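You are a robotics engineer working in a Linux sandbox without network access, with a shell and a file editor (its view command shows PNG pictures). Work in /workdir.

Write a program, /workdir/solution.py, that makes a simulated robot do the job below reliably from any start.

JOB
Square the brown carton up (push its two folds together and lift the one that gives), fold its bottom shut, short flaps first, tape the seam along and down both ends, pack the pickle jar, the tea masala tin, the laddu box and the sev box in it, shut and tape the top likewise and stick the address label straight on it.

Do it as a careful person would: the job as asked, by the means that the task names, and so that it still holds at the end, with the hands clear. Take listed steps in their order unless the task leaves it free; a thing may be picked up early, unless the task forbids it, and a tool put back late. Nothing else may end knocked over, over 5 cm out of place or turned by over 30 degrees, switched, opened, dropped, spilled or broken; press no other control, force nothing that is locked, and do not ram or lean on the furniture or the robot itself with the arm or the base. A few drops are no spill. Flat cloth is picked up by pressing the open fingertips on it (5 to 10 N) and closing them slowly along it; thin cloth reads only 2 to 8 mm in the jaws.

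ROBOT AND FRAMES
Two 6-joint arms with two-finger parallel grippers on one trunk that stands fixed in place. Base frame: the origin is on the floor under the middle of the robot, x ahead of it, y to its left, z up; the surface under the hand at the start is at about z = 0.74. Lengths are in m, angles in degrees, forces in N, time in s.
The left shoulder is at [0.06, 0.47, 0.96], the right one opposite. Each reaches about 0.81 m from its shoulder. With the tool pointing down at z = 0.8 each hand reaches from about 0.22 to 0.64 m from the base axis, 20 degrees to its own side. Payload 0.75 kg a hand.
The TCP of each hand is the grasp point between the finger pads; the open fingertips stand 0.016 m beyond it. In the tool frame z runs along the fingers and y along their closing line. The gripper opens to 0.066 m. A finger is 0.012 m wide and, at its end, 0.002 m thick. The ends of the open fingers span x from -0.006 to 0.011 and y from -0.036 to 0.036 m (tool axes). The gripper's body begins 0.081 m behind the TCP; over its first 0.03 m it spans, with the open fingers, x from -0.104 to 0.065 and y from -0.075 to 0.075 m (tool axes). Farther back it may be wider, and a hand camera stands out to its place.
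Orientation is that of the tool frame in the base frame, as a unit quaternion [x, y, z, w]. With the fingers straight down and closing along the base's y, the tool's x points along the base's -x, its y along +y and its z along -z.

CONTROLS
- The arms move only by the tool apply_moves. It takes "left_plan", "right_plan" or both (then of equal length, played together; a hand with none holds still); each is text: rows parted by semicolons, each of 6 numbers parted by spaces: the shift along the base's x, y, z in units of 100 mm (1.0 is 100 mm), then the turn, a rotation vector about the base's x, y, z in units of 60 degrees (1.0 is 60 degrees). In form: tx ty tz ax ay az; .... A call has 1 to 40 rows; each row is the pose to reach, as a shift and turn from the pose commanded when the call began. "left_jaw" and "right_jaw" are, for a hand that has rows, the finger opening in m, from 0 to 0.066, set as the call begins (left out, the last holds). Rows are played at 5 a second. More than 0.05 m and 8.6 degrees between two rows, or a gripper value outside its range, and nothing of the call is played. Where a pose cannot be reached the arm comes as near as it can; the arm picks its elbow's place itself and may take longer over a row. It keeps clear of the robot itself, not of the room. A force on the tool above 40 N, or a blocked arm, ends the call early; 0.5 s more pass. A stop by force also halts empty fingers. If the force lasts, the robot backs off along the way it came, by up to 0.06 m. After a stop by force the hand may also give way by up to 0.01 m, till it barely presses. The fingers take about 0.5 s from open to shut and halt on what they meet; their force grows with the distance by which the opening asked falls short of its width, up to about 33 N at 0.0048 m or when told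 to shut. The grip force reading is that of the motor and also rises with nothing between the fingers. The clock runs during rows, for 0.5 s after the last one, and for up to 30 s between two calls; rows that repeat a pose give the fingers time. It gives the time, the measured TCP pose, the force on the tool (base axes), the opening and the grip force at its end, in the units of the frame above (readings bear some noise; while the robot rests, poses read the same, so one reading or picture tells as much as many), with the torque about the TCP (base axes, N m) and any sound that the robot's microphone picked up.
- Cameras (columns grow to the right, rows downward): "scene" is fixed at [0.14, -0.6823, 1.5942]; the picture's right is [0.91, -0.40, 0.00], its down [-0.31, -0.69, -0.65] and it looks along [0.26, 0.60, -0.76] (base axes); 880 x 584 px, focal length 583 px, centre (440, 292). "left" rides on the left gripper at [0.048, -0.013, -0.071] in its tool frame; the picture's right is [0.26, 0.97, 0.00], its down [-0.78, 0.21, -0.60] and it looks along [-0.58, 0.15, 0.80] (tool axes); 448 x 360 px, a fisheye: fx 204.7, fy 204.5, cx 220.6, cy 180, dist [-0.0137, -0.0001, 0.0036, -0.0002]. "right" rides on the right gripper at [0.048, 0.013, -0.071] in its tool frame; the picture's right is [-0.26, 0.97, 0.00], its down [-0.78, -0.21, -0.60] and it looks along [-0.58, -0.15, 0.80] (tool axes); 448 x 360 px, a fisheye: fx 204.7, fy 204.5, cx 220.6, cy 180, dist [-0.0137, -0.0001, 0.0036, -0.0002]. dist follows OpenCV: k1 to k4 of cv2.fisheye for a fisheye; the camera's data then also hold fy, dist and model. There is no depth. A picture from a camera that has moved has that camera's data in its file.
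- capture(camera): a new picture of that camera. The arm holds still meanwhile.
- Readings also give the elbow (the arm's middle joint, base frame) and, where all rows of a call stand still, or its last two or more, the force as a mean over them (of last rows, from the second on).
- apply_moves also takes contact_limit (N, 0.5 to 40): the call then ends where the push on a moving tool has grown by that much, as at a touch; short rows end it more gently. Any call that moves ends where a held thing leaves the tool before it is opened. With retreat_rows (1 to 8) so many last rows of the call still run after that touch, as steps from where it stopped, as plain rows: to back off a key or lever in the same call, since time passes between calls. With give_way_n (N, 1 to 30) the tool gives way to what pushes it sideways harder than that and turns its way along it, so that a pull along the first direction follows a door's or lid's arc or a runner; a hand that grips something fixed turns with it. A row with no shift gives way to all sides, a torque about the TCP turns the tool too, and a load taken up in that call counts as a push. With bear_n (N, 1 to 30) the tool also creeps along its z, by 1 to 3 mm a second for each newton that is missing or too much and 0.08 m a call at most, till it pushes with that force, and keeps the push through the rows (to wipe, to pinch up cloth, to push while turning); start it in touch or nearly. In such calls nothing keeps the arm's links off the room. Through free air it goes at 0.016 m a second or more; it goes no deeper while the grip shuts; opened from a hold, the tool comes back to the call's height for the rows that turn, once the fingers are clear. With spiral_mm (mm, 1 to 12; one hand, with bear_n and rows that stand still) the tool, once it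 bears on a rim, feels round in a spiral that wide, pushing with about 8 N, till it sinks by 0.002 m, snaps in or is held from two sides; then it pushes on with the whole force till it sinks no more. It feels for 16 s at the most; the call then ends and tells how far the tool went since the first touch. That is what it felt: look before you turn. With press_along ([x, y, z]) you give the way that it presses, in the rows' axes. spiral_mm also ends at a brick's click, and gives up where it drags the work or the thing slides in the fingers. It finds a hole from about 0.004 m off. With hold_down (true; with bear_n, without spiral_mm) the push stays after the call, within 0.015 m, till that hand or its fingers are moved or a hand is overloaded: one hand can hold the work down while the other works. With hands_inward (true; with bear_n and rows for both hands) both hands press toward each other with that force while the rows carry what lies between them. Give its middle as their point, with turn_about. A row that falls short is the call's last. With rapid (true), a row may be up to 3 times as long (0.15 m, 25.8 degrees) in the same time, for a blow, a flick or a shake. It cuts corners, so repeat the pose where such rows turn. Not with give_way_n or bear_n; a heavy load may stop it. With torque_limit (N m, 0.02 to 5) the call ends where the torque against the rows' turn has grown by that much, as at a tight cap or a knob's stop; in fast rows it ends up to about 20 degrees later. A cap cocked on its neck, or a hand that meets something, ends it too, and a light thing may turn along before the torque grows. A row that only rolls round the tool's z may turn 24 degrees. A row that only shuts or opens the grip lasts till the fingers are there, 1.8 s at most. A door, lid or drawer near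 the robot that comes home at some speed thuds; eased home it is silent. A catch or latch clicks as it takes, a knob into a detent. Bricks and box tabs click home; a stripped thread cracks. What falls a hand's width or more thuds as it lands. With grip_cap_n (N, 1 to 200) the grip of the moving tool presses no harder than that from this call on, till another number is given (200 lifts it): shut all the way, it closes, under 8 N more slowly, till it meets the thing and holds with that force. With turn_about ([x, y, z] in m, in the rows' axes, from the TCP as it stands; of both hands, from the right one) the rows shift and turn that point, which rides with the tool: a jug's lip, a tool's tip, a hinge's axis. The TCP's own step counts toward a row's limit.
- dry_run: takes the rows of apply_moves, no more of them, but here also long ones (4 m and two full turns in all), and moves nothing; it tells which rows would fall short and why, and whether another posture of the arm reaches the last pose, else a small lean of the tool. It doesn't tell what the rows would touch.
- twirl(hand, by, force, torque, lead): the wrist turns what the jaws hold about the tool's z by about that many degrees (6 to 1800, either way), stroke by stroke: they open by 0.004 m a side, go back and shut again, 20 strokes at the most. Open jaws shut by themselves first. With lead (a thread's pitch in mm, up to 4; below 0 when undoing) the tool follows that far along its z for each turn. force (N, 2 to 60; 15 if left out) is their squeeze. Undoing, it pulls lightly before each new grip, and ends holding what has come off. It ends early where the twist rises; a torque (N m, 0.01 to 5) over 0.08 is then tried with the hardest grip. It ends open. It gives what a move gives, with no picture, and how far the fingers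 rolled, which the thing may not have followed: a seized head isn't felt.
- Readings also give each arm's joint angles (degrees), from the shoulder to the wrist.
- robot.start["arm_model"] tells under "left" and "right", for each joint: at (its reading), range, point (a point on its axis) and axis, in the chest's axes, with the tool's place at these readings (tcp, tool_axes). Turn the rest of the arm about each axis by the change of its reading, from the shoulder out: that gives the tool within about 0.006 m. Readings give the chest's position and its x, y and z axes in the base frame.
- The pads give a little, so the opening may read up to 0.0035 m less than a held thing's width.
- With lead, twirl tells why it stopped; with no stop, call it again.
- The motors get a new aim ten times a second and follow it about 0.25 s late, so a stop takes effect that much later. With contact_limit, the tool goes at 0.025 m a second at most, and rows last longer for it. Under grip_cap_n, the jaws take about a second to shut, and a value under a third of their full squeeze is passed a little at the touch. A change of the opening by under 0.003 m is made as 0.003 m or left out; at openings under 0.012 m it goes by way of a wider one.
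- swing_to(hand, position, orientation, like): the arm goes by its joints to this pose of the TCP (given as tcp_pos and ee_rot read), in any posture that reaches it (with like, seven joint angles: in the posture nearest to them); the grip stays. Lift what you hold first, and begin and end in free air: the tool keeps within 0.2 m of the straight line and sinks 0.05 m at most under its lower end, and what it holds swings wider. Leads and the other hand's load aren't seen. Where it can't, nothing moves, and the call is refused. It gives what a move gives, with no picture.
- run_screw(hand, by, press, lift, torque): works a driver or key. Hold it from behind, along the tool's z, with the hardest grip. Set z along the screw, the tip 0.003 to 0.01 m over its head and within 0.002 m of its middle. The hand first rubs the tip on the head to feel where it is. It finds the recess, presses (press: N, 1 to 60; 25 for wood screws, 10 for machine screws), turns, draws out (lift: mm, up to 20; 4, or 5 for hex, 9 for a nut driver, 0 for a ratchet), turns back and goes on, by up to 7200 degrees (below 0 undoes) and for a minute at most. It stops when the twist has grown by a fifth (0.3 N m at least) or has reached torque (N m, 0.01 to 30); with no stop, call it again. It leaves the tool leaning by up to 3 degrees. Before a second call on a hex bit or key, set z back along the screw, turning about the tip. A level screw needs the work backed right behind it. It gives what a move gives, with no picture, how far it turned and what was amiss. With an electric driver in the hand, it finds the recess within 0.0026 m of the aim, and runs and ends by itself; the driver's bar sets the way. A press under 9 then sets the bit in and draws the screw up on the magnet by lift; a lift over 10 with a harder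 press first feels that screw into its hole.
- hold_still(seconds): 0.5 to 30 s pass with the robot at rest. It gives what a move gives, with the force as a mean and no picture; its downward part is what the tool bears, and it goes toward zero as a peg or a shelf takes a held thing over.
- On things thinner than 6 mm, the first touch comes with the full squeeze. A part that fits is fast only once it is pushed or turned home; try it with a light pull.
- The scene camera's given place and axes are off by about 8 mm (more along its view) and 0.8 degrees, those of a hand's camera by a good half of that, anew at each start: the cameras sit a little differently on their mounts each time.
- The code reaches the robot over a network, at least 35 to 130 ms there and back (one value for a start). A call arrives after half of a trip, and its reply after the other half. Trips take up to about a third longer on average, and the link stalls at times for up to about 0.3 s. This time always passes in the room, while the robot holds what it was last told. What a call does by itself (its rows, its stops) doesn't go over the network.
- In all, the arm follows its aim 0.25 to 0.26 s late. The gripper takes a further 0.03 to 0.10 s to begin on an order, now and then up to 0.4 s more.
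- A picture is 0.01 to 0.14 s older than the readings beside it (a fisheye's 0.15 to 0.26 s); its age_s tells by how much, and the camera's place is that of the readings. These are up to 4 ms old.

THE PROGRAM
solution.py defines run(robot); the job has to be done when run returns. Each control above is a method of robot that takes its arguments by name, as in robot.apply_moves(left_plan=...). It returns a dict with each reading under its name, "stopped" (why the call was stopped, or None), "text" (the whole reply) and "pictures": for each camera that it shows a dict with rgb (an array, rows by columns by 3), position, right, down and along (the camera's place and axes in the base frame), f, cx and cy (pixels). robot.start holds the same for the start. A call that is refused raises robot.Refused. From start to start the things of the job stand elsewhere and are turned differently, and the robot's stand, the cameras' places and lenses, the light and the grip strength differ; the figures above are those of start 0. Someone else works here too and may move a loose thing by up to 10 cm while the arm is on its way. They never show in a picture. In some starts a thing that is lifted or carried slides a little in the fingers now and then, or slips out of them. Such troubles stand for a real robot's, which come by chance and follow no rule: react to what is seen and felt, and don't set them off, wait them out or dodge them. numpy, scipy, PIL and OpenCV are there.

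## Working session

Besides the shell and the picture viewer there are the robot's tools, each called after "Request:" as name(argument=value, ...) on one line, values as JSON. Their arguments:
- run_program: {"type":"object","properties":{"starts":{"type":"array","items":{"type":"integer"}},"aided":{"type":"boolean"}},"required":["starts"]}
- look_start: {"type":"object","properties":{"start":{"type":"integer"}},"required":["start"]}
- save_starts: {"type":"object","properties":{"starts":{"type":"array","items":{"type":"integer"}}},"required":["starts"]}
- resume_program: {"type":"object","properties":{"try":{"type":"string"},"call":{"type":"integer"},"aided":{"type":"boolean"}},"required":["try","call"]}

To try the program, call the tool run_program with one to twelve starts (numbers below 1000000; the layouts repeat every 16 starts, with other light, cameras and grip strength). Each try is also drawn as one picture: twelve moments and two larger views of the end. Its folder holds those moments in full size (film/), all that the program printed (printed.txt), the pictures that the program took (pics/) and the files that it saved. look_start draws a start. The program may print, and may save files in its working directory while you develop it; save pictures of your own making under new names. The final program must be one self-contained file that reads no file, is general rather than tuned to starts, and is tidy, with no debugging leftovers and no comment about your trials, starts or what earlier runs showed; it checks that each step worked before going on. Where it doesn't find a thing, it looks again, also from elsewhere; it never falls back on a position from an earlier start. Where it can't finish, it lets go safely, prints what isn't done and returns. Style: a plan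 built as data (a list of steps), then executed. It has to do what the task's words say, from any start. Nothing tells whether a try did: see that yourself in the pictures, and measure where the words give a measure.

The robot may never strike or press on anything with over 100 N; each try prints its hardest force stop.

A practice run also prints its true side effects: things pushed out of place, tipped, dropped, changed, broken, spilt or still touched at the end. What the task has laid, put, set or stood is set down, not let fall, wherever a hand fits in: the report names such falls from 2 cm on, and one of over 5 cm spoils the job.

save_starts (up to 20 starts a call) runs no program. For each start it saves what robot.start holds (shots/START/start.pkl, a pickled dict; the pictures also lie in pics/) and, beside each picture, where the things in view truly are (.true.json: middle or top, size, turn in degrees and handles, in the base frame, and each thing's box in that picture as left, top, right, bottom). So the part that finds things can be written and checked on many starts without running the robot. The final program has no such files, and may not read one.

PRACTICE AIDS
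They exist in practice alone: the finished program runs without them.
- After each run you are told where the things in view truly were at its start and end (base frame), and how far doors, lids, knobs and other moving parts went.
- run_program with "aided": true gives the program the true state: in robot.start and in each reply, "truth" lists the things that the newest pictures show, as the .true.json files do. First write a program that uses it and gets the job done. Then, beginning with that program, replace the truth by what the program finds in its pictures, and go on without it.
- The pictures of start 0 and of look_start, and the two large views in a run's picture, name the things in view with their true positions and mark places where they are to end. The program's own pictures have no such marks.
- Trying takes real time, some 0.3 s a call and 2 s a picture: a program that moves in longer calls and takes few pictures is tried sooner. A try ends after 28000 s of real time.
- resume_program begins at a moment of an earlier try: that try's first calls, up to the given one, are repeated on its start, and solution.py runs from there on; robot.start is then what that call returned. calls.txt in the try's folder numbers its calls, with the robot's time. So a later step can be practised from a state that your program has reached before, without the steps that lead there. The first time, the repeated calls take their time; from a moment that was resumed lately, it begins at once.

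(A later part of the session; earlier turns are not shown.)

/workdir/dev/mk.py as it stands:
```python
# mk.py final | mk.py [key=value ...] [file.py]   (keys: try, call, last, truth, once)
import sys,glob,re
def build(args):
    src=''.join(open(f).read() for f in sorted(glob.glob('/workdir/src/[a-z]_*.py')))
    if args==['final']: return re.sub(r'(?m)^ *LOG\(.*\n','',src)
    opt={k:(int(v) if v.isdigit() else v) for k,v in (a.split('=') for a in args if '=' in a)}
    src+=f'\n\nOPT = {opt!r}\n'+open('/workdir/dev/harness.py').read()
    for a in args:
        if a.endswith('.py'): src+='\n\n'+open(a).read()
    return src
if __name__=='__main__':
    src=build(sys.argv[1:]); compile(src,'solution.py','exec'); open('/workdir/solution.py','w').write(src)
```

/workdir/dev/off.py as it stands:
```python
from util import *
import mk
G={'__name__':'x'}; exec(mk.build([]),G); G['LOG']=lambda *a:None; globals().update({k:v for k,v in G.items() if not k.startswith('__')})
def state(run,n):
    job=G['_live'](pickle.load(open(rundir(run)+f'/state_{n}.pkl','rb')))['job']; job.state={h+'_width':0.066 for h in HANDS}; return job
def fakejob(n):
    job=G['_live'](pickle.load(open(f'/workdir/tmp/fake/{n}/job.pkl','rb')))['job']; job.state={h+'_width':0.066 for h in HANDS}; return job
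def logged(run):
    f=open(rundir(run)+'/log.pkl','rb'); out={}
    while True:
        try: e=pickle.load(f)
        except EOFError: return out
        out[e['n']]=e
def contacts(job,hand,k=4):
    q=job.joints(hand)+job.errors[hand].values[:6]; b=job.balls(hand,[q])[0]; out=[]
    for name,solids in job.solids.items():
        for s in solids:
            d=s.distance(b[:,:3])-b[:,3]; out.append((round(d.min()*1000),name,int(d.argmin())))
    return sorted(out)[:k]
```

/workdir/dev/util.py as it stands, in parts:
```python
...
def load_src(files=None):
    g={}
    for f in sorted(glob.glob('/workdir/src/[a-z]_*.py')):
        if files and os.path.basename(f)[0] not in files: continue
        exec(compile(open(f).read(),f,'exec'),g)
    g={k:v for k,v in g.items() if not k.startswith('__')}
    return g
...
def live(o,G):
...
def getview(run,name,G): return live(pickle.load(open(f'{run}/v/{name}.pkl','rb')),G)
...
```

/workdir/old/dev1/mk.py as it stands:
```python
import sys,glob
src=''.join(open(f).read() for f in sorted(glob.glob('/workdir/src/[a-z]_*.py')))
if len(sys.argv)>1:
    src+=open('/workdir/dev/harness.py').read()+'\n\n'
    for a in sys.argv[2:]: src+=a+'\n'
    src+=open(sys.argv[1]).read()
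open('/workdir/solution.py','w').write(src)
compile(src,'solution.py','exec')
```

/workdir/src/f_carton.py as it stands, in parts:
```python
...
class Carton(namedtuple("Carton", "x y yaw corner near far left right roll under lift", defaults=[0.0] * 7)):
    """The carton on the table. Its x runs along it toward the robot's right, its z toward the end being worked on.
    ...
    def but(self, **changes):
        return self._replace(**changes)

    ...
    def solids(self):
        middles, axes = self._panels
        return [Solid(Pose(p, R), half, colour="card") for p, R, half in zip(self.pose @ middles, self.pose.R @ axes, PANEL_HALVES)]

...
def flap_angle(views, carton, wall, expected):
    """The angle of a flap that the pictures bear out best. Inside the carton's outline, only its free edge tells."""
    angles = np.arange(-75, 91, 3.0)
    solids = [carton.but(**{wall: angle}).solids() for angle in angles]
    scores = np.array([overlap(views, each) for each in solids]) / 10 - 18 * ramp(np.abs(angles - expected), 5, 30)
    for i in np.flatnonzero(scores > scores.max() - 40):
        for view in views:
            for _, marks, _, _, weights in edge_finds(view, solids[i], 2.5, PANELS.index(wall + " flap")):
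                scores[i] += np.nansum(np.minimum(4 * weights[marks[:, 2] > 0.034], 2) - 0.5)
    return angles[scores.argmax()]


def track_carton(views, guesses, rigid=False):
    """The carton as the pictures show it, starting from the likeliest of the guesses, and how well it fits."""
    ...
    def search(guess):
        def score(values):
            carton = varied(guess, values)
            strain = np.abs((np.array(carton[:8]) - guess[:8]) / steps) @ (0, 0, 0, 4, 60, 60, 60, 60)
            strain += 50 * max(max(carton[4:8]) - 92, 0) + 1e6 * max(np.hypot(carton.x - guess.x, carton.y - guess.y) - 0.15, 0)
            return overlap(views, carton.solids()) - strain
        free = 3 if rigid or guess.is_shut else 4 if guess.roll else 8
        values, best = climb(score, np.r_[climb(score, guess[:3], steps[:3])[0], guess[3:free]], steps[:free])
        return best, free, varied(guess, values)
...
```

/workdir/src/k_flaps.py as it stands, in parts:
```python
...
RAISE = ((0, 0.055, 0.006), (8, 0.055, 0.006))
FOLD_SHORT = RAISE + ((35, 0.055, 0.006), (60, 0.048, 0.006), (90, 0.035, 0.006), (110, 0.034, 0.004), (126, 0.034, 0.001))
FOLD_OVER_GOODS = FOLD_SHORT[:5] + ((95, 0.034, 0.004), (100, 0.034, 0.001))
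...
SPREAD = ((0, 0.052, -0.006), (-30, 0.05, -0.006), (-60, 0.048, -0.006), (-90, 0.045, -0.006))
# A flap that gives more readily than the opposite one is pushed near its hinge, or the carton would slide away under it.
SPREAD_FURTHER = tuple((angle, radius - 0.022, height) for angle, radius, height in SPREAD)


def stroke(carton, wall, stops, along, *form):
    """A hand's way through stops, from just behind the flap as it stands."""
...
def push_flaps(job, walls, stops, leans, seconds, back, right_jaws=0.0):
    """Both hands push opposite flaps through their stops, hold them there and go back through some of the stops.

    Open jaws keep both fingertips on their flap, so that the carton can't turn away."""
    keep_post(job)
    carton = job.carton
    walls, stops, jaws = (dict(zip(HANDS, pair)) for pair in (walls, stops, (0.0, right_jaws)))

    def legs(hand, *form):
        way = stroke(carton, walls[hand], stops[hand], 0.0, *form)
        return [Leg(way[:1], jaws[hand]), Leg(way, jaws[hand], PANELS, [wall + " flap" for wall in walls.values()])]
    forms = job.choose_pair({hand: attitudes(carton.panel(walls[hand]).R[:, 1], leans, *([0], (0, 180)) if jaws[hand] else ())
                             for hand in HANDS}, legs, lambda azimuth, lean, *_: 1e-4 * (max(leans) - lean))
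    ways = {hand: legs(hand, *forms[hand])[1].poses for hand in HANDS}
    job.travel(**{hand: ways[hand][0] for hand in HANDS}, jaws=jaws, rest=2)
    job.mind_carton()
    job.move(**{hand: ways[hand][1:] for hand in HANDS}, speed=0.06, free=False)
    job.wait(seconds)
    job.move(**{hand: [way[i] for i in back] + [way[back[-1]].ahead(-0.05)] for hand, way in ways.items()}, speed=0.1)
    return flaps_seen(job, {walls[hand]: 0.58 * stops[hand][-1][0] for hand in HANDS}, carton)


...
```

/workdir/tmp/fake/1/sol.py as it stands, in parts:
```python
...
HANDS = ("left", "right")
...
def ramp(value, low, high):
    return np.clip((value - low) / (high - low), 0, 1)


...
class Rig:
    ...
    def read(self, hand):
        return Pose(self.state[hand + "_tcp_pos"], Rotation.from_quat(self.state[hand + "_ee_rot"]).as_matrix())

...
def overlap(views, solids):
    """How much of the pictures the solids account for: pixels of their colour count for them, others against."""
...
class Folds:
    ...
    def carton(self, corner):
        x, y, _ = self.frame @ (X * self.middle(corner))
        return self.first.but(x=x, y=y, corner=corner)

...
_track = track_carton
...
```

```bash
cd /workdir; cat dev/t_track.py; sed -n 1,200p dev/util.py; sed -n 60,200p dev/harness.py
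```

```text
# t_track.py run[/call,call] ... : re-run the tracker on kept cases, sheet of the last ones
from util import *
import time
G=load_src(); G['LOG']=print; globals().update(G)
def fmt(c): return '(%4.0f %4.0f %6.1f th%5.1f n%3.0f f%3.0f l%3.0f r%3.0f R%.0f)' % (c.x * 1000, c.y * 1000, *c[2:9]) if c else ''
ims=[]
for a in sys.argv[1:]:
    r,_,n=a.partition('/')
    for c in cases(rundir(r),'track',G):
        if n and int(c['id'][-4:]) not in map(int,n.split(',')): continue
        gs=list(c['guesses'])
        t0=time.time(); K,q=track_carton(c['views'],gs,c.get('rigid',False))
        print(c['id'],fmt(K),'q%.2f'%q,'%.1fs'%(time.time()-t0),'true',fmt(c['truth']))
        for v in c['views'][-2:]:
            ims.append(overlay(v,K.solids(),1.5,G=G))
            if n: ims.append(cv2.resize((np.dstack([v.colours['card']]*3)*255).astype(np.uint8),None,fx=1.5,fy=1.5))
sheet(ims[-12:],4,'/workdir/tmp/a.png',0.7)
import sys,json,pickle,glob,os
sys.path.insert(0,'/workdir/src')
import numpy as np, cv2
from PIL import Image
np.set_printoptions(precision=4,suppress=True,linewidth=200)
def load_src(files=None):
    g={}
    for f in sorted(glob.glob('/workdir/src/[a-z]_*.py')):
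        if files and os.path.basename(f)[0] not in files: continue
        exec(compile(open(f).read(),f,'exec'),g)
    g={k:v for k,v in g.items() if not k.startswith('__')}
    return g
def loadpic(path):
    d=json.load(open(path[:-4]+'.json')); d['rgb']=np.array(Image.open(path).convert('RGB')); return d
def truth(start):
    T={}
    for c in ['scene','left','right']:
        for t in json.load(open(f'/workdir/shots/{start}/pics/000_{c}.true.json'))['things']: T[t['name']]=t
    return T
def sheet(ims,cols,path,scale=1.0):
    ims=[np.array(Image.open(i).convert('RGB')) if isinstance(i,str) else i for i in ims]
    ims=[cv2.resize(i,None,fx=scale,fy=scale,interpolation=cv2.INTER_CUBIC if scale>1 else cv2.INTER_AREA) if scale!=1 else i for i in ims]
    h=max(i.shape[0] for i in ims); w=max(i.shape[1] for i in ims)
    rows=(len(ims)+cols-1)//cols
    W=np.zeros((rows*h,cols*w,3),np.uint8)
    for k,i in enumerate(ims):
        if i.ndim==2: i=np.dstack([i]*3)
        W[k//cols*h:k//cols*h+i.shape[0],k%cols*w:k%cols*w+i.shape[1]]=i
    Image.fromarray(W).save(path)
def draw(view,segs,s=2,col=(0,255,0),im=None,pose=None):
    if im is None: im=cv2.resize(view.rgb,None,fx=s,fy=s,interpolation=cv2.INTER_CUBIC)
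    for a,b in segs:
        P=np.linspace(a,b,12); q=(view.project(P,pose)+0.5)*s-0.5
        cv2.polylines(im,[np.round(np.clip(q,-1e4,1e4)*16).astype(np.int32)],False,col,1,cv2.LINE_AA,4)
    return im
def lastrun(k=1): return sorted(glob.glob('/workdir/runs/*'),key=lambda p:(int(os.path.basename(p).split('_')[0]),os.path.getmtime(p)))[-k]
def live(o,G):
    if isinstance(o,dict):
        if '__carton__' in o: return G['Carton'](*o['__carton__'])
        d={k:live(v,G) for k,v in o.items() if k!='__cls__'}
        if '__cls__' in o:
            if 'cylinder' in d: d['rounding'] = d['half'][0] if d.pop('cylinder') else 0.0
            obj=object.__new__(G[o['__cls__']]); obj.__dict__.update(d); return obj
        return d
    if isinstance(o,(list,tuple)): return type(o)(live(v,G) for v in o)
    return o
def views(run,G):
    return {os.path.basename(f)[:-4]:live(pickle.load(open(f,'rb')),G) for f in sorted(glob.glob(run+'/v/*.pkl')) if f[:-4].split('_')[-1] in ('left','right','scene')}
def rundir(r):
    """'59_13' -> runs/059_start13"""
    if r is None: return lastrun()
    a=r.split('_'); return sorted(glob.glob('/workdir/runs/%03d_start%s'%(int(a[0]),a[1] if len(a)>1 else '*')))[0]
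def getview(run,name,G): return live(pickle.load(open(f'{run}/v/{name}.pkl','rb')),G)
def cases(run,kind,G):
    for f in sorted(glob.glob(f'{run}/v/*_{kind}*.pkl')):
        c=live(pickle.load(open(f,'rb')),G); c['id']=os.path.basename(run).replace('start','')+'/'+os.path.basename(f)[:4]
        c['views']=[getview(run,v,G) for v in c['views']]; yield c

def overlay(view,solids,s=2,im=None,col=(0,255,0),G=None):
    if im is None:
        im=view.rgb.copy(); h=view.hidden>0; im[h]=(im[h]*0.6+np.array([60,0,60])).astype(np.uint8)
        im=cv2.resize(im,None,fx=s,fy=s,interpolation=cv2.INTER_CUBIC)
    for i,marks,found,normal,w in G['edge_finds'](view,solids,2.5):
        q=(view.project(solids[i].pose@marks)+0.5)*s-0.5
        for a,ww in zip(q,w):
            if np.isfinite(ww): cv2.circle(im,tuple(np.round(a*16).astype(int)),16,col if ww>0.6 else (0,255,255) if ww>0.2 else (255,0,255),-1,cv2.LINE_AA,4)
    return im
def start_view(s,c,G):
    v=G['View'](loadpic(f'/workdir/shots/{s}/pics/000_{c}.png')); st=pickle.load(open(f'/workdir/shots/{s}/start.pkl','rb'))
    for h in ('left','right'):
        q=np.delete(np.array(st[h+'_joint angles']),2); b=G['arm_balls'](h,q,G['hand_balls'](h,st[h+'_width'])); v.hide(b+[0,0,0,0.003])
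    return v
        if '__cls__' in o:
            if 'cylinder' in d: d['rounding'] = d['half'][0] if d.pop('cylinder') else 0.0
            obj = object.__new__(globals()[o['__cls__']]); obj.__dict__.update(d); return obj
        return d
    if isinstance(o, (list, tuple)): return type(o)(_live(v) for v in o)
    return o


def keep(kind, n, **things):
    if FAKE: return
    os.makedirs('v', exist_ok=True); pickle.dump(_plain(things), open(f'v/{n:04d}_{kind}.pkl', 'wb'))


_oldview = Rig.view


def _view(self, camera):
    v = _oldview(self, camera); v.n = self.robot.n; v.camera = camera
    v.truth = list(self.robot.fresh)
    if not FAKE:
        os.makedirs('v', exist_ok=True); pickle.dump(_plain(v), open(f'v/{self.robot.n:04d}_{camera}.pkl', 'wb'))
    return v


Rig.view = _view


def true_carton(T, guess):
    """Carton in the canonical frame nearest to guess, from a truth list; also the tilt that it can't express."""
    T = {t['name'].replace('brown carton', '').strip(): t for t in T if 'brown carton' in t['name']}
    th = T['left wall']['now'] if 'left wall' in T else 180 - T['back wall']['now'] if 'back wall' in T else None
    if th is None: return None, 0
    c, s = cos_sin(th)
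    W = {'front': vec(-0.07 * c, 0.07 * s + 0.002, 0), 'back': vec(0.07 * c, -0.07 * s - 0.002, 0),
         'left': vec(-0.105 - 0.002 * s, -0.002 * c, 0), 'right': vec(0.105 + 0.002 * s, 0.002 * c, 0)}
    out = []
    for n, t in T.items():
        w = n.split()
        if n == '': out.append((W['front'], t['centre']))
        elif w[-1] == 'wall': out.append((W[w[0]], t['centre']))
        elif w[-1] == 'flap': out.append((W[w[0]] + Z * (0.048 if w[0] in ('front', 'back') else 0.044) * (1 if w[1] == 'top' else -1), t['pivot']))
    if len(out) < 4: return None, 0
    a, b = np.array([o[0] for o in out]), np.array([o[1] for o in out])
    R = Rotation.align_vectors(b - b.mean(0), a - a.mean(0))[0].as_matrix(); p = b.mean(0) - R @ a.mean(0)
    if guess.under > 45: end, names = 'top', ('back', 'front', 'left', 'right'); th = 180 - th
    else: end, names = 'bottom', ('front', 'back', 'left', 'right'); R = R @ turn(X, 180)
    roll = np.degrees(np.arctan2(R[2, 1], R[2, 2])); snapped = 90.0 * round(roll / 90)
    flaps = [T.get(f'{n} {end} flap', {}).get('now', g) for n, g in zip(names, guess[4:8])]
    return Carton(p[0], p[1], heading(R[:, 0]), th, *flaps, snapped, guess.under), np.hypot(roll - snapped, np.degrees(R[2, 0]))


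def explain(job, hand, legs, beside=None):
    out = []
    for k, leg in enumerate(legs):
        angles, slack = job.ease(hand, leg.poses)
        spare = [joints_for(hand, p)[1] for p in leg.poses]
        out.append((slack, f'L{k} reach@{np.argmin(spare)}' if abs(min(spare) - 0.004 - slack) < 1e-9 else f'L{k} joints {angles.min(0).round()}..{angles.max(0).round()}'))
        balls = job.balls(hand, angles, leg.width)
        for name, solids in job.solids.items():
            if name in leg.ignore: continue
            f = balls.shape[1] - BEHIND_FINGERS if name in leg.touch else 0
            for s in solids:
                d = s.distance(balls[:, f:, :3]) - balls[:, f:, 3]; i, j = np.unravel_index(d.argmin(), d.shape)
                out.append((d.min(), f'L{k}@{i} ball{j + f} {name}'))
        if beside is not None: out.append((apart(balls[:, None], beside).min() - 0.012, f'L{k} other arm'))
    d, text = min(out)
    return f'<{d * 1000:.0f} {text}>' if d < 0.006 else ''


def caller(): return [f.name for f in traceback.extract_stack() if f.name not in ('caller', 'choose', 'choose_pair', 'best_pair')][-1]


def troubled(job, e):
    tb = traceback.extract_tb(e.__traceback__)[1:]
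    return ('  (again)',) if tb[0].name == 'logged' else (f'!! [{job.robot.n}] recovery {job.attempt}', repr(e), [(f.name, f.lineno) for f in tb])


def fmt(c): return '(%.0f %.0f %.1f th%.1f n%.0f f%.0f l%.0f r%.0f R%.0f)' % (c.x * 1000, c.y * 1000, *c[2:9])


_track = track_carton


def track_carton(views, guesses, rigid=False):
    if FAKE: return guesses[0], 1.0
    t0 = time.time(); c, q = _track(views, guesses, rigid)
    T = {t['name']: t for v in views for t in v.truth}
    t, tilt = true_carton(list(T.values()), guesses[0]) if T else (None, 0)
    keep('track', views[-1].n, views=[f'{v.n:04d}_{v.camera}' for v in views], guesses=list(guesses), rigid=rigid, truth=t, found=c)
    LOG(f'  track [{views[-1].n}] {fmt(c)} q{q:.2f} {time.time() - t0:.1f}s' + (f' true {fmt(t)}' + (f' tilt {tilt:.0f}' if tilt > 2 else '') if t else ''))
    if t and OPT.get('truth') and (q < 0.55 or (np.abs(np.array(c[:9]) - t[:9]) > (0.012, 0.012, 3, 4, 15, 15, 15, 15, 1)).any()):
        LOG('    -> truth used'); return t, 1.0
    return c, q


def true_thing(T, name):
    t = {t['name']: t for t in T}.get('red tape gun' if name == GUN else name)
    if t is None: return None
    P = flat_pose(*t['centre'][:2], t['yaw'] + (90 if name == LABEL else 0), THINGS[name].level)
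    return P @ Pose((0.141, -0.05, 0)) if name == GUN else P


_find = find_thing


def find_thing(views, name, near=None, reach=0.12):
    if FAKE: return (near or true_thing(FAKE['world'], name)), 1.0
    t0 = time.time(); P, q = _find(views, name, near, reach)
    t = true_thing([t for v in views for t in v.truth], name)
    keep('find' + name[:3], views[-1].n, views=[f'{v.n:04d}_{v.camera}' for v in views], name=name, near=near, reach=reach, truth=t, found=P)
    LOG(f'  find [{views[-1].n}] {name} {(P.p[:2] * 1000).round(0)} {heading(P.R[:, 0]):.1f} q{q:.2f} {time.time() - t0:.1f}s'
        + (f' err {((P.p - t.p)[:2] * 1000).round(0)} {wrap(heading(P.R[:, 0]) - heading(t.R[:, 0]), 180):.1f}' if t else ''))
    if t and OPT.get('truth') and (P.gap(Pose(t.p, P.R))[0] > 0.012 or q < 0.45 or name not in (JAR, TIN) and abs(wrap(heading(P.R[:, 0]) - heading(t.R[:, 0]), 180)) > 5):
        return (t if near is None or t.gap(near)[1] < 90 else t @ Pose(R=turn(Z, 180))), 1.0
    return P, q


def true_gun(T, G0):
    t = {t['name']: t for t in T}.get('red tape gun')
    if t is None or not t.get('handles'): return None
    h, c = np.array(t['handles'][0]), np.array(t['centre']); d = G0.R.T @ (c - h)
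    R = G0.R @ turn(Y, -np.degrees(np.arctan2(d[2], d[0]))); R = R @ turn(Z, heading(R.T @ (c - h)) - 10.25)
    return Pose((h + c) / 2 - R @ vec(-0.188, 0.0415, 0), R)


_held = find_held


def find_held(view, name, expected, pivot, spread):
    if FAKE: return expected, 1.0
    P, q = _held(view, name, expected, pivot, spread); t = true_gun(view.truth, expected) if name == GUN else None
    keep('held' + name[:3], view.n, views=[f'{view.n:04d}_{view.camera}'], name=name, expected=expected, spread=spread, truth=t, found=P)
    def six(Q): return (Pose().to(expected.inv() @ Q) * np.repeat([1000, 57.3], 3)).round(0)
    LOG(f'  held [{view.n}] {name} {six(P)} q{q:.2f}' + (f' true {six(t)}' if t else ''))
    return (t, 1.0) if t and OPT.get('truth') else (P, q)


if FAKE:
    bare_spots = lambda job: []
    find_table_top = lambda views: np.array([(JOB.edge.p[0], 0), (JOB.edge.p[0], -0.62), (0.9, -0.62), (0.9, 0)], np.float32)[:, None]
    label_on_carton = lambda job: label_spots(job.carton)[0] if job.robot.tag[:5] == 'press' or 'LAID' in FAKE else FAKE.update(LAID=1)
```

```bash
cd /workdir/dev; cat > /tmp/t.py <<'E'
from off import *
import re,collections
rows=[]
for d in sorted(glob.glob('/workdir/runs/08[234]_*')):
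    steps=[(int(m[2]),int(m[1])) for m in re.finditer(r'^== (\d+) .*?\[(\d+)\]',open(d+'/log.txt').read(),re.M)] if os.path.exists(d+'/log.txt') else []
    for f in sorted(glob.glob(d+'/v/*_track.pkl')):
        c=live(pickle.load(open(f,'rb')),G); n=int(os.path.basename(f)[:4])
        if c['rigid'] or c['truth'] is None: continue
        st=[s for k,s in steps if k<n][-1]
        rows.append((os.path.basename(d),n,st,c['guesses'][0],c['found'],c['truth']))
pickle.dump([(a,b,c,tuple(d),tuple(e),tuple(f)) for a,b,c,d,e,f in rows],open('/tmp/rows.pkl','wb'))
by=collections.defaultdict(list)
for r in rows: by[r[2]].append(r)
for st in sorted(by):
    R=by[st]; g,f,t=(np.array([r[k][:8] for r in R]) for k in (3,4,5))
    print(st,len(R),'corner true',np.percentile(t[:,3],[0,50,100]).round(0),'err',np.percentile(f[:,3]-t[:,3],[0,10,90,100]).round(0))
    if st in (6,7,11,12,18,19,22,23,21,5,10):
        for k,w in enumerate('nflr'):
            print('     ',w,'guess',np.percentile(g[:,4+k],[50]).round(0),'true',np.percentile(t[:,4+k],[0,10,50,90,100]).round(0),'err',np.percentile(f[:,4+k]-t[:,4+k],[0,10,90,100]).round(0))
E
PYTHONPATH=/workdir/dev:$PYTHONPATH python3 /tmp/t.py
```

```text
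2 55 corner true [ 2. 86. 92.] err [-1. -1.  1.  2.]
3 38 corner true [88. 90. 92.] err [-2. -1.  1.  3.]
5 23 corner true [87. 90. 92.] err [-2. -2.  1.  1.]
      n guess [0.] true [0. 0. 1. 1. 1.] err [-4. -3.  2.  2.]
      f guess [3.] true [-1.  0.  0.  0.  0.] err [-3. -0.  3.  3.]
      l guess [0.] true [-1. -0.  1.  1.  1.] err [-5. -3.  0.  0.]
      r guess [0.] true [-1. -1. -1. -0.  0.] err [-2.  0.  4.  4.]
6 25 corner true [87. 88. 91.] err [-17.  -2.   2.   2.]
      n guess [0.] true [-2. -1. -1.  1.  1.] err [-6. -2.  1.  2.]
      f guess [0.] true [-2. -1. -1.  0.  0.] err [-3. -2.  3.  4.]
      l guess [73.] true [62. 72. 77. 78. 78.] err [-9. -5.  0. 13.]
      r guess [73.] true [72. 73. 74. 78. 80.] err [-63.  -3.   1.   3.]
7 25 corner true [88. 91. 92.] err [-4. -1.  1.  2.]
      n guess [52.] true [52. 53. 53. 53. 53.] err [-14.  -9.  -2.   1.]
      f guess [50.] true [45. 48. 50. 52. 52.] err [-0.  0. 17. 21.]
      l guess [87.] true [87. 87. 88. 88. 88.] err [-10.  -3.   2.   3.]
      r guess [87.] true [87. 87. 88. 88. 89.] err [-69. -39.   2.   3.]
8 33 corner true [87. 90. 92.] err [-19.  -1.   2.   3.]
9 42 corner true [87. 90. 93.] err [-1. -0.  1.  3.]
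10 21 corner true [89. 90. 93.] err [-2. -2.  1.  1.]
      n guess [0.] true [1. 1. 1. 1. 1.] err [-4. -4. -1. -1.]
      f guess [0.] true [0. 0. 1. 1. 6.] err [2. 2. 5. 5.]
      l guess [0.] true [-1. -0.  0.  1.  1.] err [-4. -1.  2.  5.]
      r guess [0.] true [-0. -0.  0.  1.  2.] err [-3. -3.  3.  6.]
11 21 corner true [89. 90. 93.] err [-1. -1.  1.  1.]
      n guess [0.] true [1. 1. 1. 1. 1.] err [-4. -4. -1. -1.]
      f guess [3.] true [0. 0. 1. 1. 6.] err [2. 2. 3. 5.]
      l guess [-52.] true [-47. -46. -45. -44. -42.] err [-4. -1.  2.  3.]
      r guess [-52.] true [-51. -50. -49. -48. -46.] err [-1.  0.  4.  6.]
12 21 corner true [89. 90. 93.] err [-1. -0.  0.  0.]
      n guess [-52.] true [-46. -46. -44. -42. -40.] err [-4. -2.  1.  2.]
      f guess [-52.] true [-47. -45. -43. -41. -40.] err [-10.  -7.   2.   2.]
      l guess [-45.] true [-47. -46. -45. -44. -42.] err [-1. -1.  2.  4.]
      r guess [-48.] true [-51. -50. -49. -48. -46.] err [-2.  0.  4.  6.]
13 2 corner true [89. 90. 91.] err [-1. -0. -0. -0.]
15 2 corner true [89. 89. 90.] err [-0. -0.  0.  0.]
16 1 corner true [90. 90. 90.] err [-0. -0. -0. -0.]
17 21 corner true [89. 90. 93.] err [-1. -0.  0.  0.]
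18 21 corner true [89. 90. 93.] err [-1. -1.  1.  1.]
      n guess [5.] true [-14. -13. -11.  -7.  -5.] err [-2. -1.  2. 88.]
      f guess [5.] true [-6. -4. -0.  1.  2.] err [1. 2. 5. 6.]
      l guess [-45.] true [-46. -45. -45. -44. -41.] err [-1. -1.  2.  3.]
      r guess [-48.] true [-51. -50. -49. -48. -45.] err [-0.  0.  3.  4.]
19 26 corner true [89. 90. 93.] err [-14.  -1.   1.   9.]
      n guess [-9.] true [-14. -13. -10.  -6.  -5.] err [-19.  -6.  18.  91.]
      f guess [3.] true [-6. -4. -1.  1.  2.] err [-1.  2. 48. 88.]
      l guess [5.] true [-10.  -8.  -7.  -3.  -2.] err [-2. -1. 12. 97.]
      r guess [5.] true [-18. -16. -12. -10.  -9.] err [ 0.  1. 19. 28.]
21 31 corner true [89. 90. 93.] err [-1. -1.  2.  2.]
      n guess [-12.] true [-14. -13. -11.  -7.  -5.] err [-4. -3.  1. 94.]
      f guess [3.] true [-7. -4. -1.  1.  2.] err [-2.  0.  3.  5.]
      l guess [0.] true [-12. -10.  -7.  -2.  -2.] err [-4. -3.  2.  2.]
      r guess [0.] true [-23. -22. -14. -11.  -9.] err [-1.  2. 35. 40.]
22 20 corner true [89. 90. 93.] err [-0.  0.  2.  2.]
      n guess [-12.] true [-14. -13. -11.  -7.  -5.] err [-4. -3. -0.  1.]
      f guess [0.] true [-7. -4. -0.  1.  2.] err [-2. -1.  3.  5.]
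      l guess [58.] true [46. 52. 58. 59. 59.] err [-5. -4.  3. 17.]
      r guess [73.] true [69. 71. 73. 74. 77.] err [-1. -1.  2.  7.]
23 26 corner true [89. 90. 91.] err [-1. -1.  2.  2.]
      n guess [52.] true [51. 51. 53. 53. 53.] err [-14.  -8.  -0.  -0.]
      f guess [50.] true [38. 39. 49. 51. 52.] err [-0.  1.  9.  9.]
      l guess [87.] true [86. 87. 87. 87. 88.] err [-3. -3.  3.  4.]
      r guess [87.] true [87. 87. 87. 88. 88.] err [-6. -3.  3.  3.]
24 20 corner true [89. 90. 91.] err [-1. -1.  0.  1.]
25 12 corner true [90. 90. 91.] err [-1. -1.  0.  0.]
26 28 corner true [89. 90. 91.] err [-1. -1.  0.  1.]
27 27 corner true [89. 90. 91.] err [-1. -1.  0.  1.]
```

```bash
cd /workdir; cat > /tmp/e.py <<'E'
import sys; sys.path.insert(0,'/workdir/dev'); from ed import sub
sub('k_flaps.py', '''SPREAD_FURTHER = tuple((angle, radius - 0.022, height) for angle, radius, height in SPREAD)
''','''SPREAD_FURTHER = tuple((angle, radius - 0.022, height) for angle, radius, height in SPREAD)
# The angle to which a flap springs back after each of these.
REST = {RAISE: -9.0, FOLD_SHORT: 73.0, FOLD_OVER_GOODS: 57.0, SPREAD: -45.0}
''')
sub('k_flaps.py','{walls[hand]: 0.58 * stops[hand][-1][0] for hand in HANDS}','{walls[hand]: REST[stops[hand]] for hand in HANDS}')
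sub('f_carton.py','''    scores = np.array([overlap(views, each) for each in solids]) / 10 - 18 * ramp(np.abs(angles - expected), 5, 30)
''','''    doubt = np.interp(np.abs(angles - expected), (5, 30, 50, 85), (0, 18, 18, 36))
    scores = np.array([overlap(views, each) for each in solids]) / 10 - doubt
''')
sub('f_carton.py','''            return overlap(views, carton.solids()) - strain
        free = 3 if rigid or guess.is_shut else 4 if guess.roll else 8
''','''            strain += 100 * max(abs(carton.corner - 90) - 2, 0) * (guess.roll != 90)
            return overlap(views, carton.solids()) - strain
        free = 3 if rigid or guess.is_shut else 4 if guess.roll else 8
''')
E
python3 /tmp/e.py; cd dev; cat > /tmp/t.py <<'E'
from util import *
import re,multiprocessing as mp
G=load_src(); G['LOG']=lambda *a:None; globals().update(G)
def fmt(c): return '(%4.0f %4.0f %6.1f th%5.1f n%3.0f f%3.0f l%3.0f r%3.0f R%.0f)' % (c.x * 1000, c.y * 1000, *c[2:9]) if c else ''
rows=pickle.load(open('/tmp/rows.pkl','rb'))
def one(r):
    d='/workdir/runs/'+r[0]; c=live(pickle.load(open(f'{d}/v/{r[1]:04d}_track.pkl','rb')),G)
    vs=[getview(d,v,G) for v in c['views']]; gs=list(c['guesses']); st=r[2]
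    if st==18 and gs[0].near>4: gs[0]=gs[0].but(near=-9.,far=-9.)
    if st==19 and 4<gs[0].left<5: gs[0]=gs[0].but(left=-9.,right=-9.,near=min(gs[0].near,-5))
    K,q=track_carton(vs,gs)
    return r,tuple(K),q
def err(a,t): return np.abs(np.array(a[:8])-t[:8])
bad=lambda a,t:(err(a,t)>(0.012,0.012,3.5,4,13,13,13,13)).any()
sel=[r for r in rows if r[2] in (18,19) or (bad(r[4],r[5]) and r[2]>3 and r[2]!=21)]
print(len(sel))
with mp.Pool(2) as p:
    for r,K,q in p.imap(one,sel):
        if bad(K,r[5]) or bad(r[4],r[5]): print(r[0][1:],r[1],r[2],'old',fmt(Carton(*r[4])),'\n                new',fmt(Carton(*K)),'q%.2f'%q,'BAD' if bad(K,r[5]) else '','\n               true',fmt(Carton(*r[5])))
E
time PYTHONPATH=/workdir/dev:$PYTHONPATH python3 /tmp/t.py 2>&1 | cut -c1-110
```

```text
86
83_start11 158 8 old ( 364 -136  -32.7 th 93.1 n 51 f 66 l 87 r 84 R0) 
                new ( 364 -136  -32.6 th 92.7 n 51 f 66 l 87 r 87 R0) q0.53 BAD 
               true ( 373 -128  -32.0 th 91.5 n 53 f 51 l 88 r 88 R0)
83_start11 391 23 old ( 363 -129  -36.2 th 91.9 n 39 f 51 l 84 r 87 R0) 
                new ( 363 -129  -36.2 th 91.9 n 39 f 51 l 84 r 87 R0) q0.58 BAD 
               true ( 369 -123  -34.6 th 90.6 n 53 f 49 l 87 r 87 R0)
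83_start11 408 23 old ( 362 -129  -35.8 th 92.1 n 39 f 60 l 87 r 84 R0) 
                new ( 362 -129  -35.8 th 92.1 n 39 f 60 l 87 r 84 R0) q0.64 BAD 
               true ( 369 -123  -34.6 th 90.6 n 53 f 51 l 87 r 87 R0)
83_start12 337 19 old ( 564   -8  -96.2 th 92.5 n-27 f 87 l  3 r  0 R0) 
                new ( 565    9  -97.9 th 89.6 n-21 f 60 l-12 r-21 R0) q0.24 BAD 
               true ( 385    5  -89.3 th 90.7 n -8 f -2 l -8 r-10 R0)
83_start13 347 19 old ( 467   11  -91.4 th100.3 n -6 f 51 l  0 r -3 R0) 
                new ( 472    9  -90.1 th 96.4 n -9 f 54 l -6 r -9 R0) q0.29 BAD 
               true ( 375    6  -91.6 th 91.7 n-13 f -1 l -8 r-11 R0)
83_start3 178 9 old ( 400  -99  -37.4 th 90.0 n 90 f 90 l 90 r 90 R0) 
                new ( 400  -99  -37.4 th 90.0 n 90 f 90 l 90 r 90 R0) q0.57 BAD 
               true ( 388  -96  -39.5 th 91.4 n 90 f 90 l 90 r 90 R0)
83_start3 342 19 old ( 524  -51  -95.9 th 87.8 n-18 f 45 l  9 r  6 R0) 
                new ( 524  -51  -95.8 th 87.8 n-18 f 45 l -6 r -6 R0) q0.31 BAD 
               true ( 340  -26  -89.2 th 88.6 n -8 f -0 l -5 r-11 R0)
83_start5 143 7 old ( 370 -133  -33.4 th 93.0 n 48 f 66 l 87 r 90 R0) 
                new ( 370 -133  -33.4 th 93.0 n 48 f 66 l 87 r 90 R0) q0.67 BAD 
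               true ( 369 -129  -33.3 th 92.2 n 53 f 52 l 88 r 89 R0)
83_start6 134 5 old ( 383 -156  -38.3 th 91.3 n  0 f  0 l  0 r  3 R0) 
                new ( 383 -156  -38.3 th 91.3 n  0 f  0 l  0 r  3 R0) q0.64 BAD 
               true ( 384 -142  -36.7 th 90.1 n  0 f  0 l  1 r -1 R0)
83_start6 143 6 old ( 387 -157  -36.9 th 87.9 n  0 f  3 l 66 r 75 R0) 
                new ( 387 -157  -36.9 th 87.9 n  0 f  3 l 66 r 75 R0) q0.67 BAD 
               true ( 386 -144  -37.0 th 87.7 n -1 f -1 l 71 r 76 R0)
83_start6 162 7 old ( 397 -159  -35.2 th 92.1 n 51 f 51 l 84 r 87 R0) 
                new ( 397 -159  -35.2 th 92.1 n 51 f 51 l 84 r 87 R0) q0.58 BAD 
               true ( 397 -143  -33.4 th 89.9 n 52 f 50 l 87 r 87 R0)
83_start6 198 8 old ( 392 -153  -33.7 th 90.0 n 90 f 90 l 90 r 90 R0) 
                new ( 392 -153  -33.7 th 90.0 n 90 f 90 l 90 r 90 R0) q0.58 BAD 
               true ( 391 -137  -32.4 th 89.5 n 90 f 90 l 90 r 90 R0)
83_start6 209 9 old ( 413 -114  -43.3 th 90.0 n 90 f 90 l 90 r 90 R0) 
                new ( 413 -114  -43.3 th 90.0 n 90 f 90 l 90 r 90 R0) q0.58 BAD 
               true ( 412  -99  -42.3 th 89.5 n 90 f 90 l 90 r 90 R0)
83_start6 220 9 old ( 436   -3  -86.8 th 89.1 n  0 f  0 l  0 r  0 R90) 
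                new ( 436   -3  -86.8 th 89.1 n  0 f  0 l  0 r  0 R90) q0.67 BAD 
               true ( 433    9  -85.4 th 90.5 n  1 f  1 l -0 r  0 R90)
83_start6 250 12 old ( 376    9  -89.5 th 90.8 n-45 f-51 l-45 r-45 R0) 
                new ( 376    9  -89.5 th 90.8 n-45 f-51 l-45 r-45 R0) q0.77 BAD 
               true ( 371   21  -88.5 th 90.5 n-46 f-41 l-45 r-48 R0)
83_start6 318 17 old ( 375    6  -89.4 th 90.5 n-45 f-51 l-45 r-45 R0) 
                new ( 375    6  -89.4 th 90.5 n-45 f-51 l-45 r-45 R0) q0.76 BAD 
               true ( 371   18  -88.3 th 90.5 n-46 f-41 l-45 r-48 R0)
83_start6 329 18 old ( 375    6  -89.4 th 90.6 n 12 f  0 l-45 r-45 R0) 
                new ( 375    6  -89.3 th 90.3 n-15 f  0 l-45 r-45 R0) q0.71  
               true ( 371   18  -88.3 th 90.5 n-14 f -2 l-45 r-48 R0)
83_start6 338 19 old ( 373    7  -90.0 th 89.8 n 15 f -3 l -9 r  0 R0) 
                new ( 370    9  -87.1 th 87.5 n -6 f -3 l -9 r-12 R0) q0.49  
               true ( 371   19  -88.1 th 90.5 n-14 f -2 l -8 r-13 R0)
83_start6 359 22 old ( 395 -158  -41.1 th 90.7 n-15 f  0 l 54 r 75 R0) 
                new ( 395 -158  -41.1 th 90.7 n-15 f  0 l 54 r 75 R0) q0.70 BAD 
               true ( 394 -145  -40.7 th 90.5 n-14 f -2 l 58 r 74 R0)
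83_start6 380 23 old ( 395 -158  -40.1 th 91.3 n 51 f 42 l 90 r 90 R0) 
                new ( 395 -158  -40.2 th 91.4 n 51 f 42 l 87 r 90 R0) q0.63 BAD 
               true ( 394 -146  -39.5 th 90.5 n 51 f 39 l 86 r 87 R0)
83_start6 416 24 old ( 398 -161  -39.5 th 90.0 n 90 f 90 l 90 r 90 R0) 
                new ( 398 -161  -39.5 th 90.0 n 90 f 90 l 90 r 90 R0) q0.56 BAD 
               true ( 398 -149  -38.8 th 90.5 n 90 f 90 l 90 r 90 R0)
83_start6 427 25 old ( 423 -132  -39.4 th 90.0 n 90 f 90 l 90 r 90 R0) 
                new ( 423 -132  -39.4 th 90.0 n 90 f 90 l 90 r 90 R0) q0.62 BAD 
               true ( 423 -119  -38.6 th 90.5 n 90 f 90 l 90 r 90 R0)
83_start6 434 25 old ( 432 -122  -38.6 th 90.0 n 90 f 90 l 90 r 90 R0) 
                new ( 432 -122  -38.6 th 90.0 n 90 f 90 l 90 r 90 R0) q0.69 BAD 
               true ( 431 -109  -37.7 th 90.5 n 90 f 90 l 90 r 90 R0)
83_start6 471 26 old ( 432 -123  -38.5 th 90.0 n 90 f 90 l 90 r 90 R0) 
                new ( 432 -123  -38.5 th 90.0 n 90 f 90 l 90 r 90 R0) q0.65 BAD 
               true ( 431 -109  -37.7 th 90.5 n 90 f 90 l 90 r 90 R0)
83_start6 479 26 old ( 434 -123  -38.7 th 90.0 n 90 f 90 l 90 r 90 R0) 
                new ( 434 -123  -38.7 th 90.0 n 90 f 90 l 90 r 90 R0) q0.50 BAD 
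               true ( 431 -109  -37.7 th 90.5 n 90 f 90 l 90 r 90 R0)
83_start6 506 26 old ( 432 -122  -38.5 th 90.0 n 90 f 90 l 90 r 90 R0) 
                new ( 432 -122  -38.5 th 90.0 n 90 f 90 l 90 r 90 R0) q0.61 BAD 
               true ( 431 -109  -37.7 th 90.5 n 90 f 90 l 90 r 90 R0)
83_start6 533 26 old ( 432 -123  -38.4 th 90.0 n 90 f 90 l 90 r 90 R0) 
                new ( 432 -123  -38.4 th 90.0 n 90 f 90 l 90 r 90 R0) q0.63 BAD 
               true ( 431 -109  -37.7 th 90.5 n 90 f 90 l 90 r 90 R0)
83_start6 560 26 old ( 432 -122  -38.5 th 90.0 n 90 f 90 l 90 r 90 R0) 
                new ( 432 -122  -38.5 th 90.0 n 90 f 90 l 90 r 90 R0) q0.63 BAD 
               true ( 431 -109  -37.7 th 90.5 n 90 f 90 l 90 r 90 R0)
83_start8 144 6 old ( 383 -143  -33.7 th 73.1 n -3 f  0 l 87 r 15 R0) 
                new ( 369 -131  -32.6 th 88.5 n -3 f  3 l 72 r 78 R0) q0.63  
               true ( 369 -130  -32.8 th 88.7 n  0 f  0 l 77 r 78 R0)
83_start8 152 6 old ( 386 -143  -35.4 th 71.7 n -6 f -3 l 90 r 15 R0) 
                new ( 367 -134  -34.9 th 90.1 n  0 f -3 l 75 r  9 R0) q0.54 BAD 
               true ( 369 -130  -32.7 th 88.7 n  0 f  0 l 77 r 78 R0)
83_start8 180 7 old ( 379 -135  -30.5 th 89.2 n 39 f 66 l 87 r 18 R0) 
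                new ( 378 -134  -31.6 th 90.1 n 48 f 51 l 84 r 87 R0) q0.58  
               true ( 378 -132  -31.3 th 90.4 n 53 f 48 l 87 r 87 R0)
83_start8 188 7 old ( 379 -134  -30.0 th 89.2 n 42 f 69 l 87 r 24 R0) 
                new ( 379 -134  -30.0 th 89.2 n 42 f 69 l 87 r 24 R0) q0.47 BAD 
               true ( 378 -132  -31.3 th 90.4 n 53 f 48 l 87 r 87 R0)
83_start8 197 7 old ( 378 -138  -32.0 th 89.6 n 51 f 66 l 90 r 18 R0) 
                new ( 379 -138  -31.9 th 89.2 n 51 f 60 l 87 r 18 R0) q0.53 BAD 
               true ( 379 -133  -31.4 th 89.4 n 53 f 49 l 87 r 87 R0)
84_start32 330 19 old ( 559   -8 -101.4 th 99.2 n 81 f 45 l 81 r  9 R0) 
                new ( 565  -25 -111.4 th 89.7 n -6 f -6 l 39 r-12 R0) q0.23 BAD 
               true ( 375    5  -89.9 th 90.3 n -5 f -5 l -8 r -9 R0)
84_start34 164 7 old ( 380 -137  -33.6 th 91.4 n 39 f 66 l 87 r 90 R0) 
                new ( 380 -137  -33.6 th 91.4 n 39 f 66 l 87 r 90 R0) q0.57 BAD 
               true ( 382 -136  -32.8 th 91.5 n 53 f 50 l 88 r 88 R0)
84_start35 309 19 old ( 346  -28  -89.1 th 89.0 n-12 f  0 l -3 r 12 R0) 
                new ( 345  -28  -89.2 th 89.0 n-12 f -3 l -3 r-15 R0) q0.77  
               true ( 337  -25  -89.5 th 89.5 n-12 f -4 l -2 r-16 R0)
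84_start36 412 22 old ( 365 -129  -34.3 th 90.2 n -9 f -3 l 63 r 75 R0) 
                new ( 365 -129  -34.3 th 90.2 n -9 f -3 l 63 r 75 R0) q0.74 BAD 
               true ( 369 -132  -34.9 th 90.3 n -5 f -7 l 46 r 75 R0)
84_start38 150 7 old ( 415 -150  -32.4 th 92.0 n 51 f 51 l 84 r 87 R0) 
                new ( 415 -150  -32.4 th 92.0 n 51 f 51 l 84 r 87 R0) q0.56 BAD 
               true ( 416 -138  -30.9 th 90.1 n 53 f 50 l 87 r 87 R0)
84_start38 179 8 old ( 416 -151  -32.4 th 91.0 n 51 f 66 l 84 r 87 R0) 
                new ( 416 -151  -32.4 th 91.0 n 51 f 66 l 84 r 87 R0) q0.59 BAD 
               true ( 415 -138  -30.8 th 89.9 n 52 f 52 l 87 r 87 R0)
84_start38 209 8 old ( 415 -151  -32.5 th 90.6 n 90 f 66 l 90 r 87 R0) 
                new ( 415 -151  -32.5 th 90.6 n 90 f 66 l 90 r 87 R0) q0.55 BAD 
               true ( 414 -138  -30.6 th 89.9 n 52 f 52 l 87 r 87 R0)
84_start38 239 8 old ( 415 -150  -32.2 th 90.8 n 51 f 72 l 84 r 87 R0) 
                new ( 415 -150  -32.2 th 90.8 n 51 f 72 l 84 r 87 R0) q0.63 BAD 
               true ( 414 -138  -30.6 th 89.8 n 53 f 51 l 87 r 87 R0)
84_start38 268 8 old ( 414 -151  -32.1 th 91.1 n 90 f 69 l 87 r 87 R0) 
                new ( 414 -151  -32.1 th 91.1 n 90 f 69 l 87 r 87 R0) q0.57 BAD 
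               true ( 414 -139  -30.6 th 89.9 n 53 f 52 l 87 r 87 R0)
84_start41 388 19 old ( 375    4  -89.7 th 90.1 n-12 f  3 l -3 r  6 R0) 
                new ( 375    5  -89.9 th 90.2 n-12 f  3 l-12 r-12 R0) q0.71  
               true ( 372    6  -90.3 th 90.5 n-13 f -0 l -8 r-13 R0)
84_start42 149 7 old ( 366 -131  -31.6 th 91.4 n 51 f 66 l 90 r 87 R0) 
                new ( 366 -131  -31.6 th 91.4 n 51 f 66 l 90 r 87 R0) q0.59 BAD 
               true ( 361 -130  -31.9 th 91.2 n 53 f 52 l 88 r 88 R0)
84_start42 325 19 old ( 540  -41  -90.4 th 76.8 n-18 f  6 l 90 r  6 R0) 
                new ( 541  -40  -90.4 th 78.1 n-18 f  3 l 54 r -6 R0) q0.31 BAD 
               true ( 369  -18  -92.2 th 90.6 n -8 f -2 l -7 r-11 R0)
84_start44 338 19 old ( 377    8  -89.2 th 90.0 n -9 f  0 l -9 r  9 R0) 
                new ( 377    8  -89.3 th 90.4 n -9 f  0 l -6 r-12 R0) q0.79  
               true ( 382    5  -89.7 th 90.4 n -9 f -2 l -7 r-11 R0)
84_start45 205 8 old ( 375 -141  -33.5 th 83.5 n 42 f 54 l 90 r 84 R0) 
                new ( 373 -141  -34.1 th 92.5 n 51 f 48 l 87 r 87 R0) q0.55  
               true ( 369 -138  -33.0 th 90.7 n 53 f 48 l 87 r 88 R0)
84_start45 215 8 old ( 392 -150  -34.4 th 72.1 n 33 f 48 l 87 r 81 R0) 
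                new ( 374 -140  -34.2 th 92.1 n 39 f 51 l 87 r 81 R0) q0.52 BAD 
               true ( 369 -138  -33.0 th 90.7 n 53 f 48 l 87 r 88 R0)
84_start45 222 8 old ( 375 -141  -37.4 th 71.1 n 36 f 48 l 87 r 84 R0) 
                new ( 355 -129  -36.6 th 90.2 n 48 f 69 l 84 r 84 R0) q0.58 BAD 
               true ( 350 -128  -35.9 th 90.1 n 52 f 48 l 87 r 87 R0)
84_start46 382 18 old ( 384   11  -88.9 th 89.4 n 81 f  6 l-45 r-48 R0) 
                new ( 384   12  -89.2 th 90.6 n -9 f  6 l-42 r-48 R0) q0.69  
               true ( 381    7  -89.2 th 90.5 n -7 f  2 l-45 r-51 R0)
84_start46 391 19 old ( 387   17  -88.2 th 88.9 n 84 f  6 l  0 r  0 R0) 
                new ( 387   17  -88.2 th 89.3 n -9 f  6 l -3 r-15 R0) q0.73  
               true ( 384   13  -88.6 th 90.5 n -7 f  2 l -3 r-18 R0)
real	0m46.731s
user	1m31.436s
sys	0m0.355s
```

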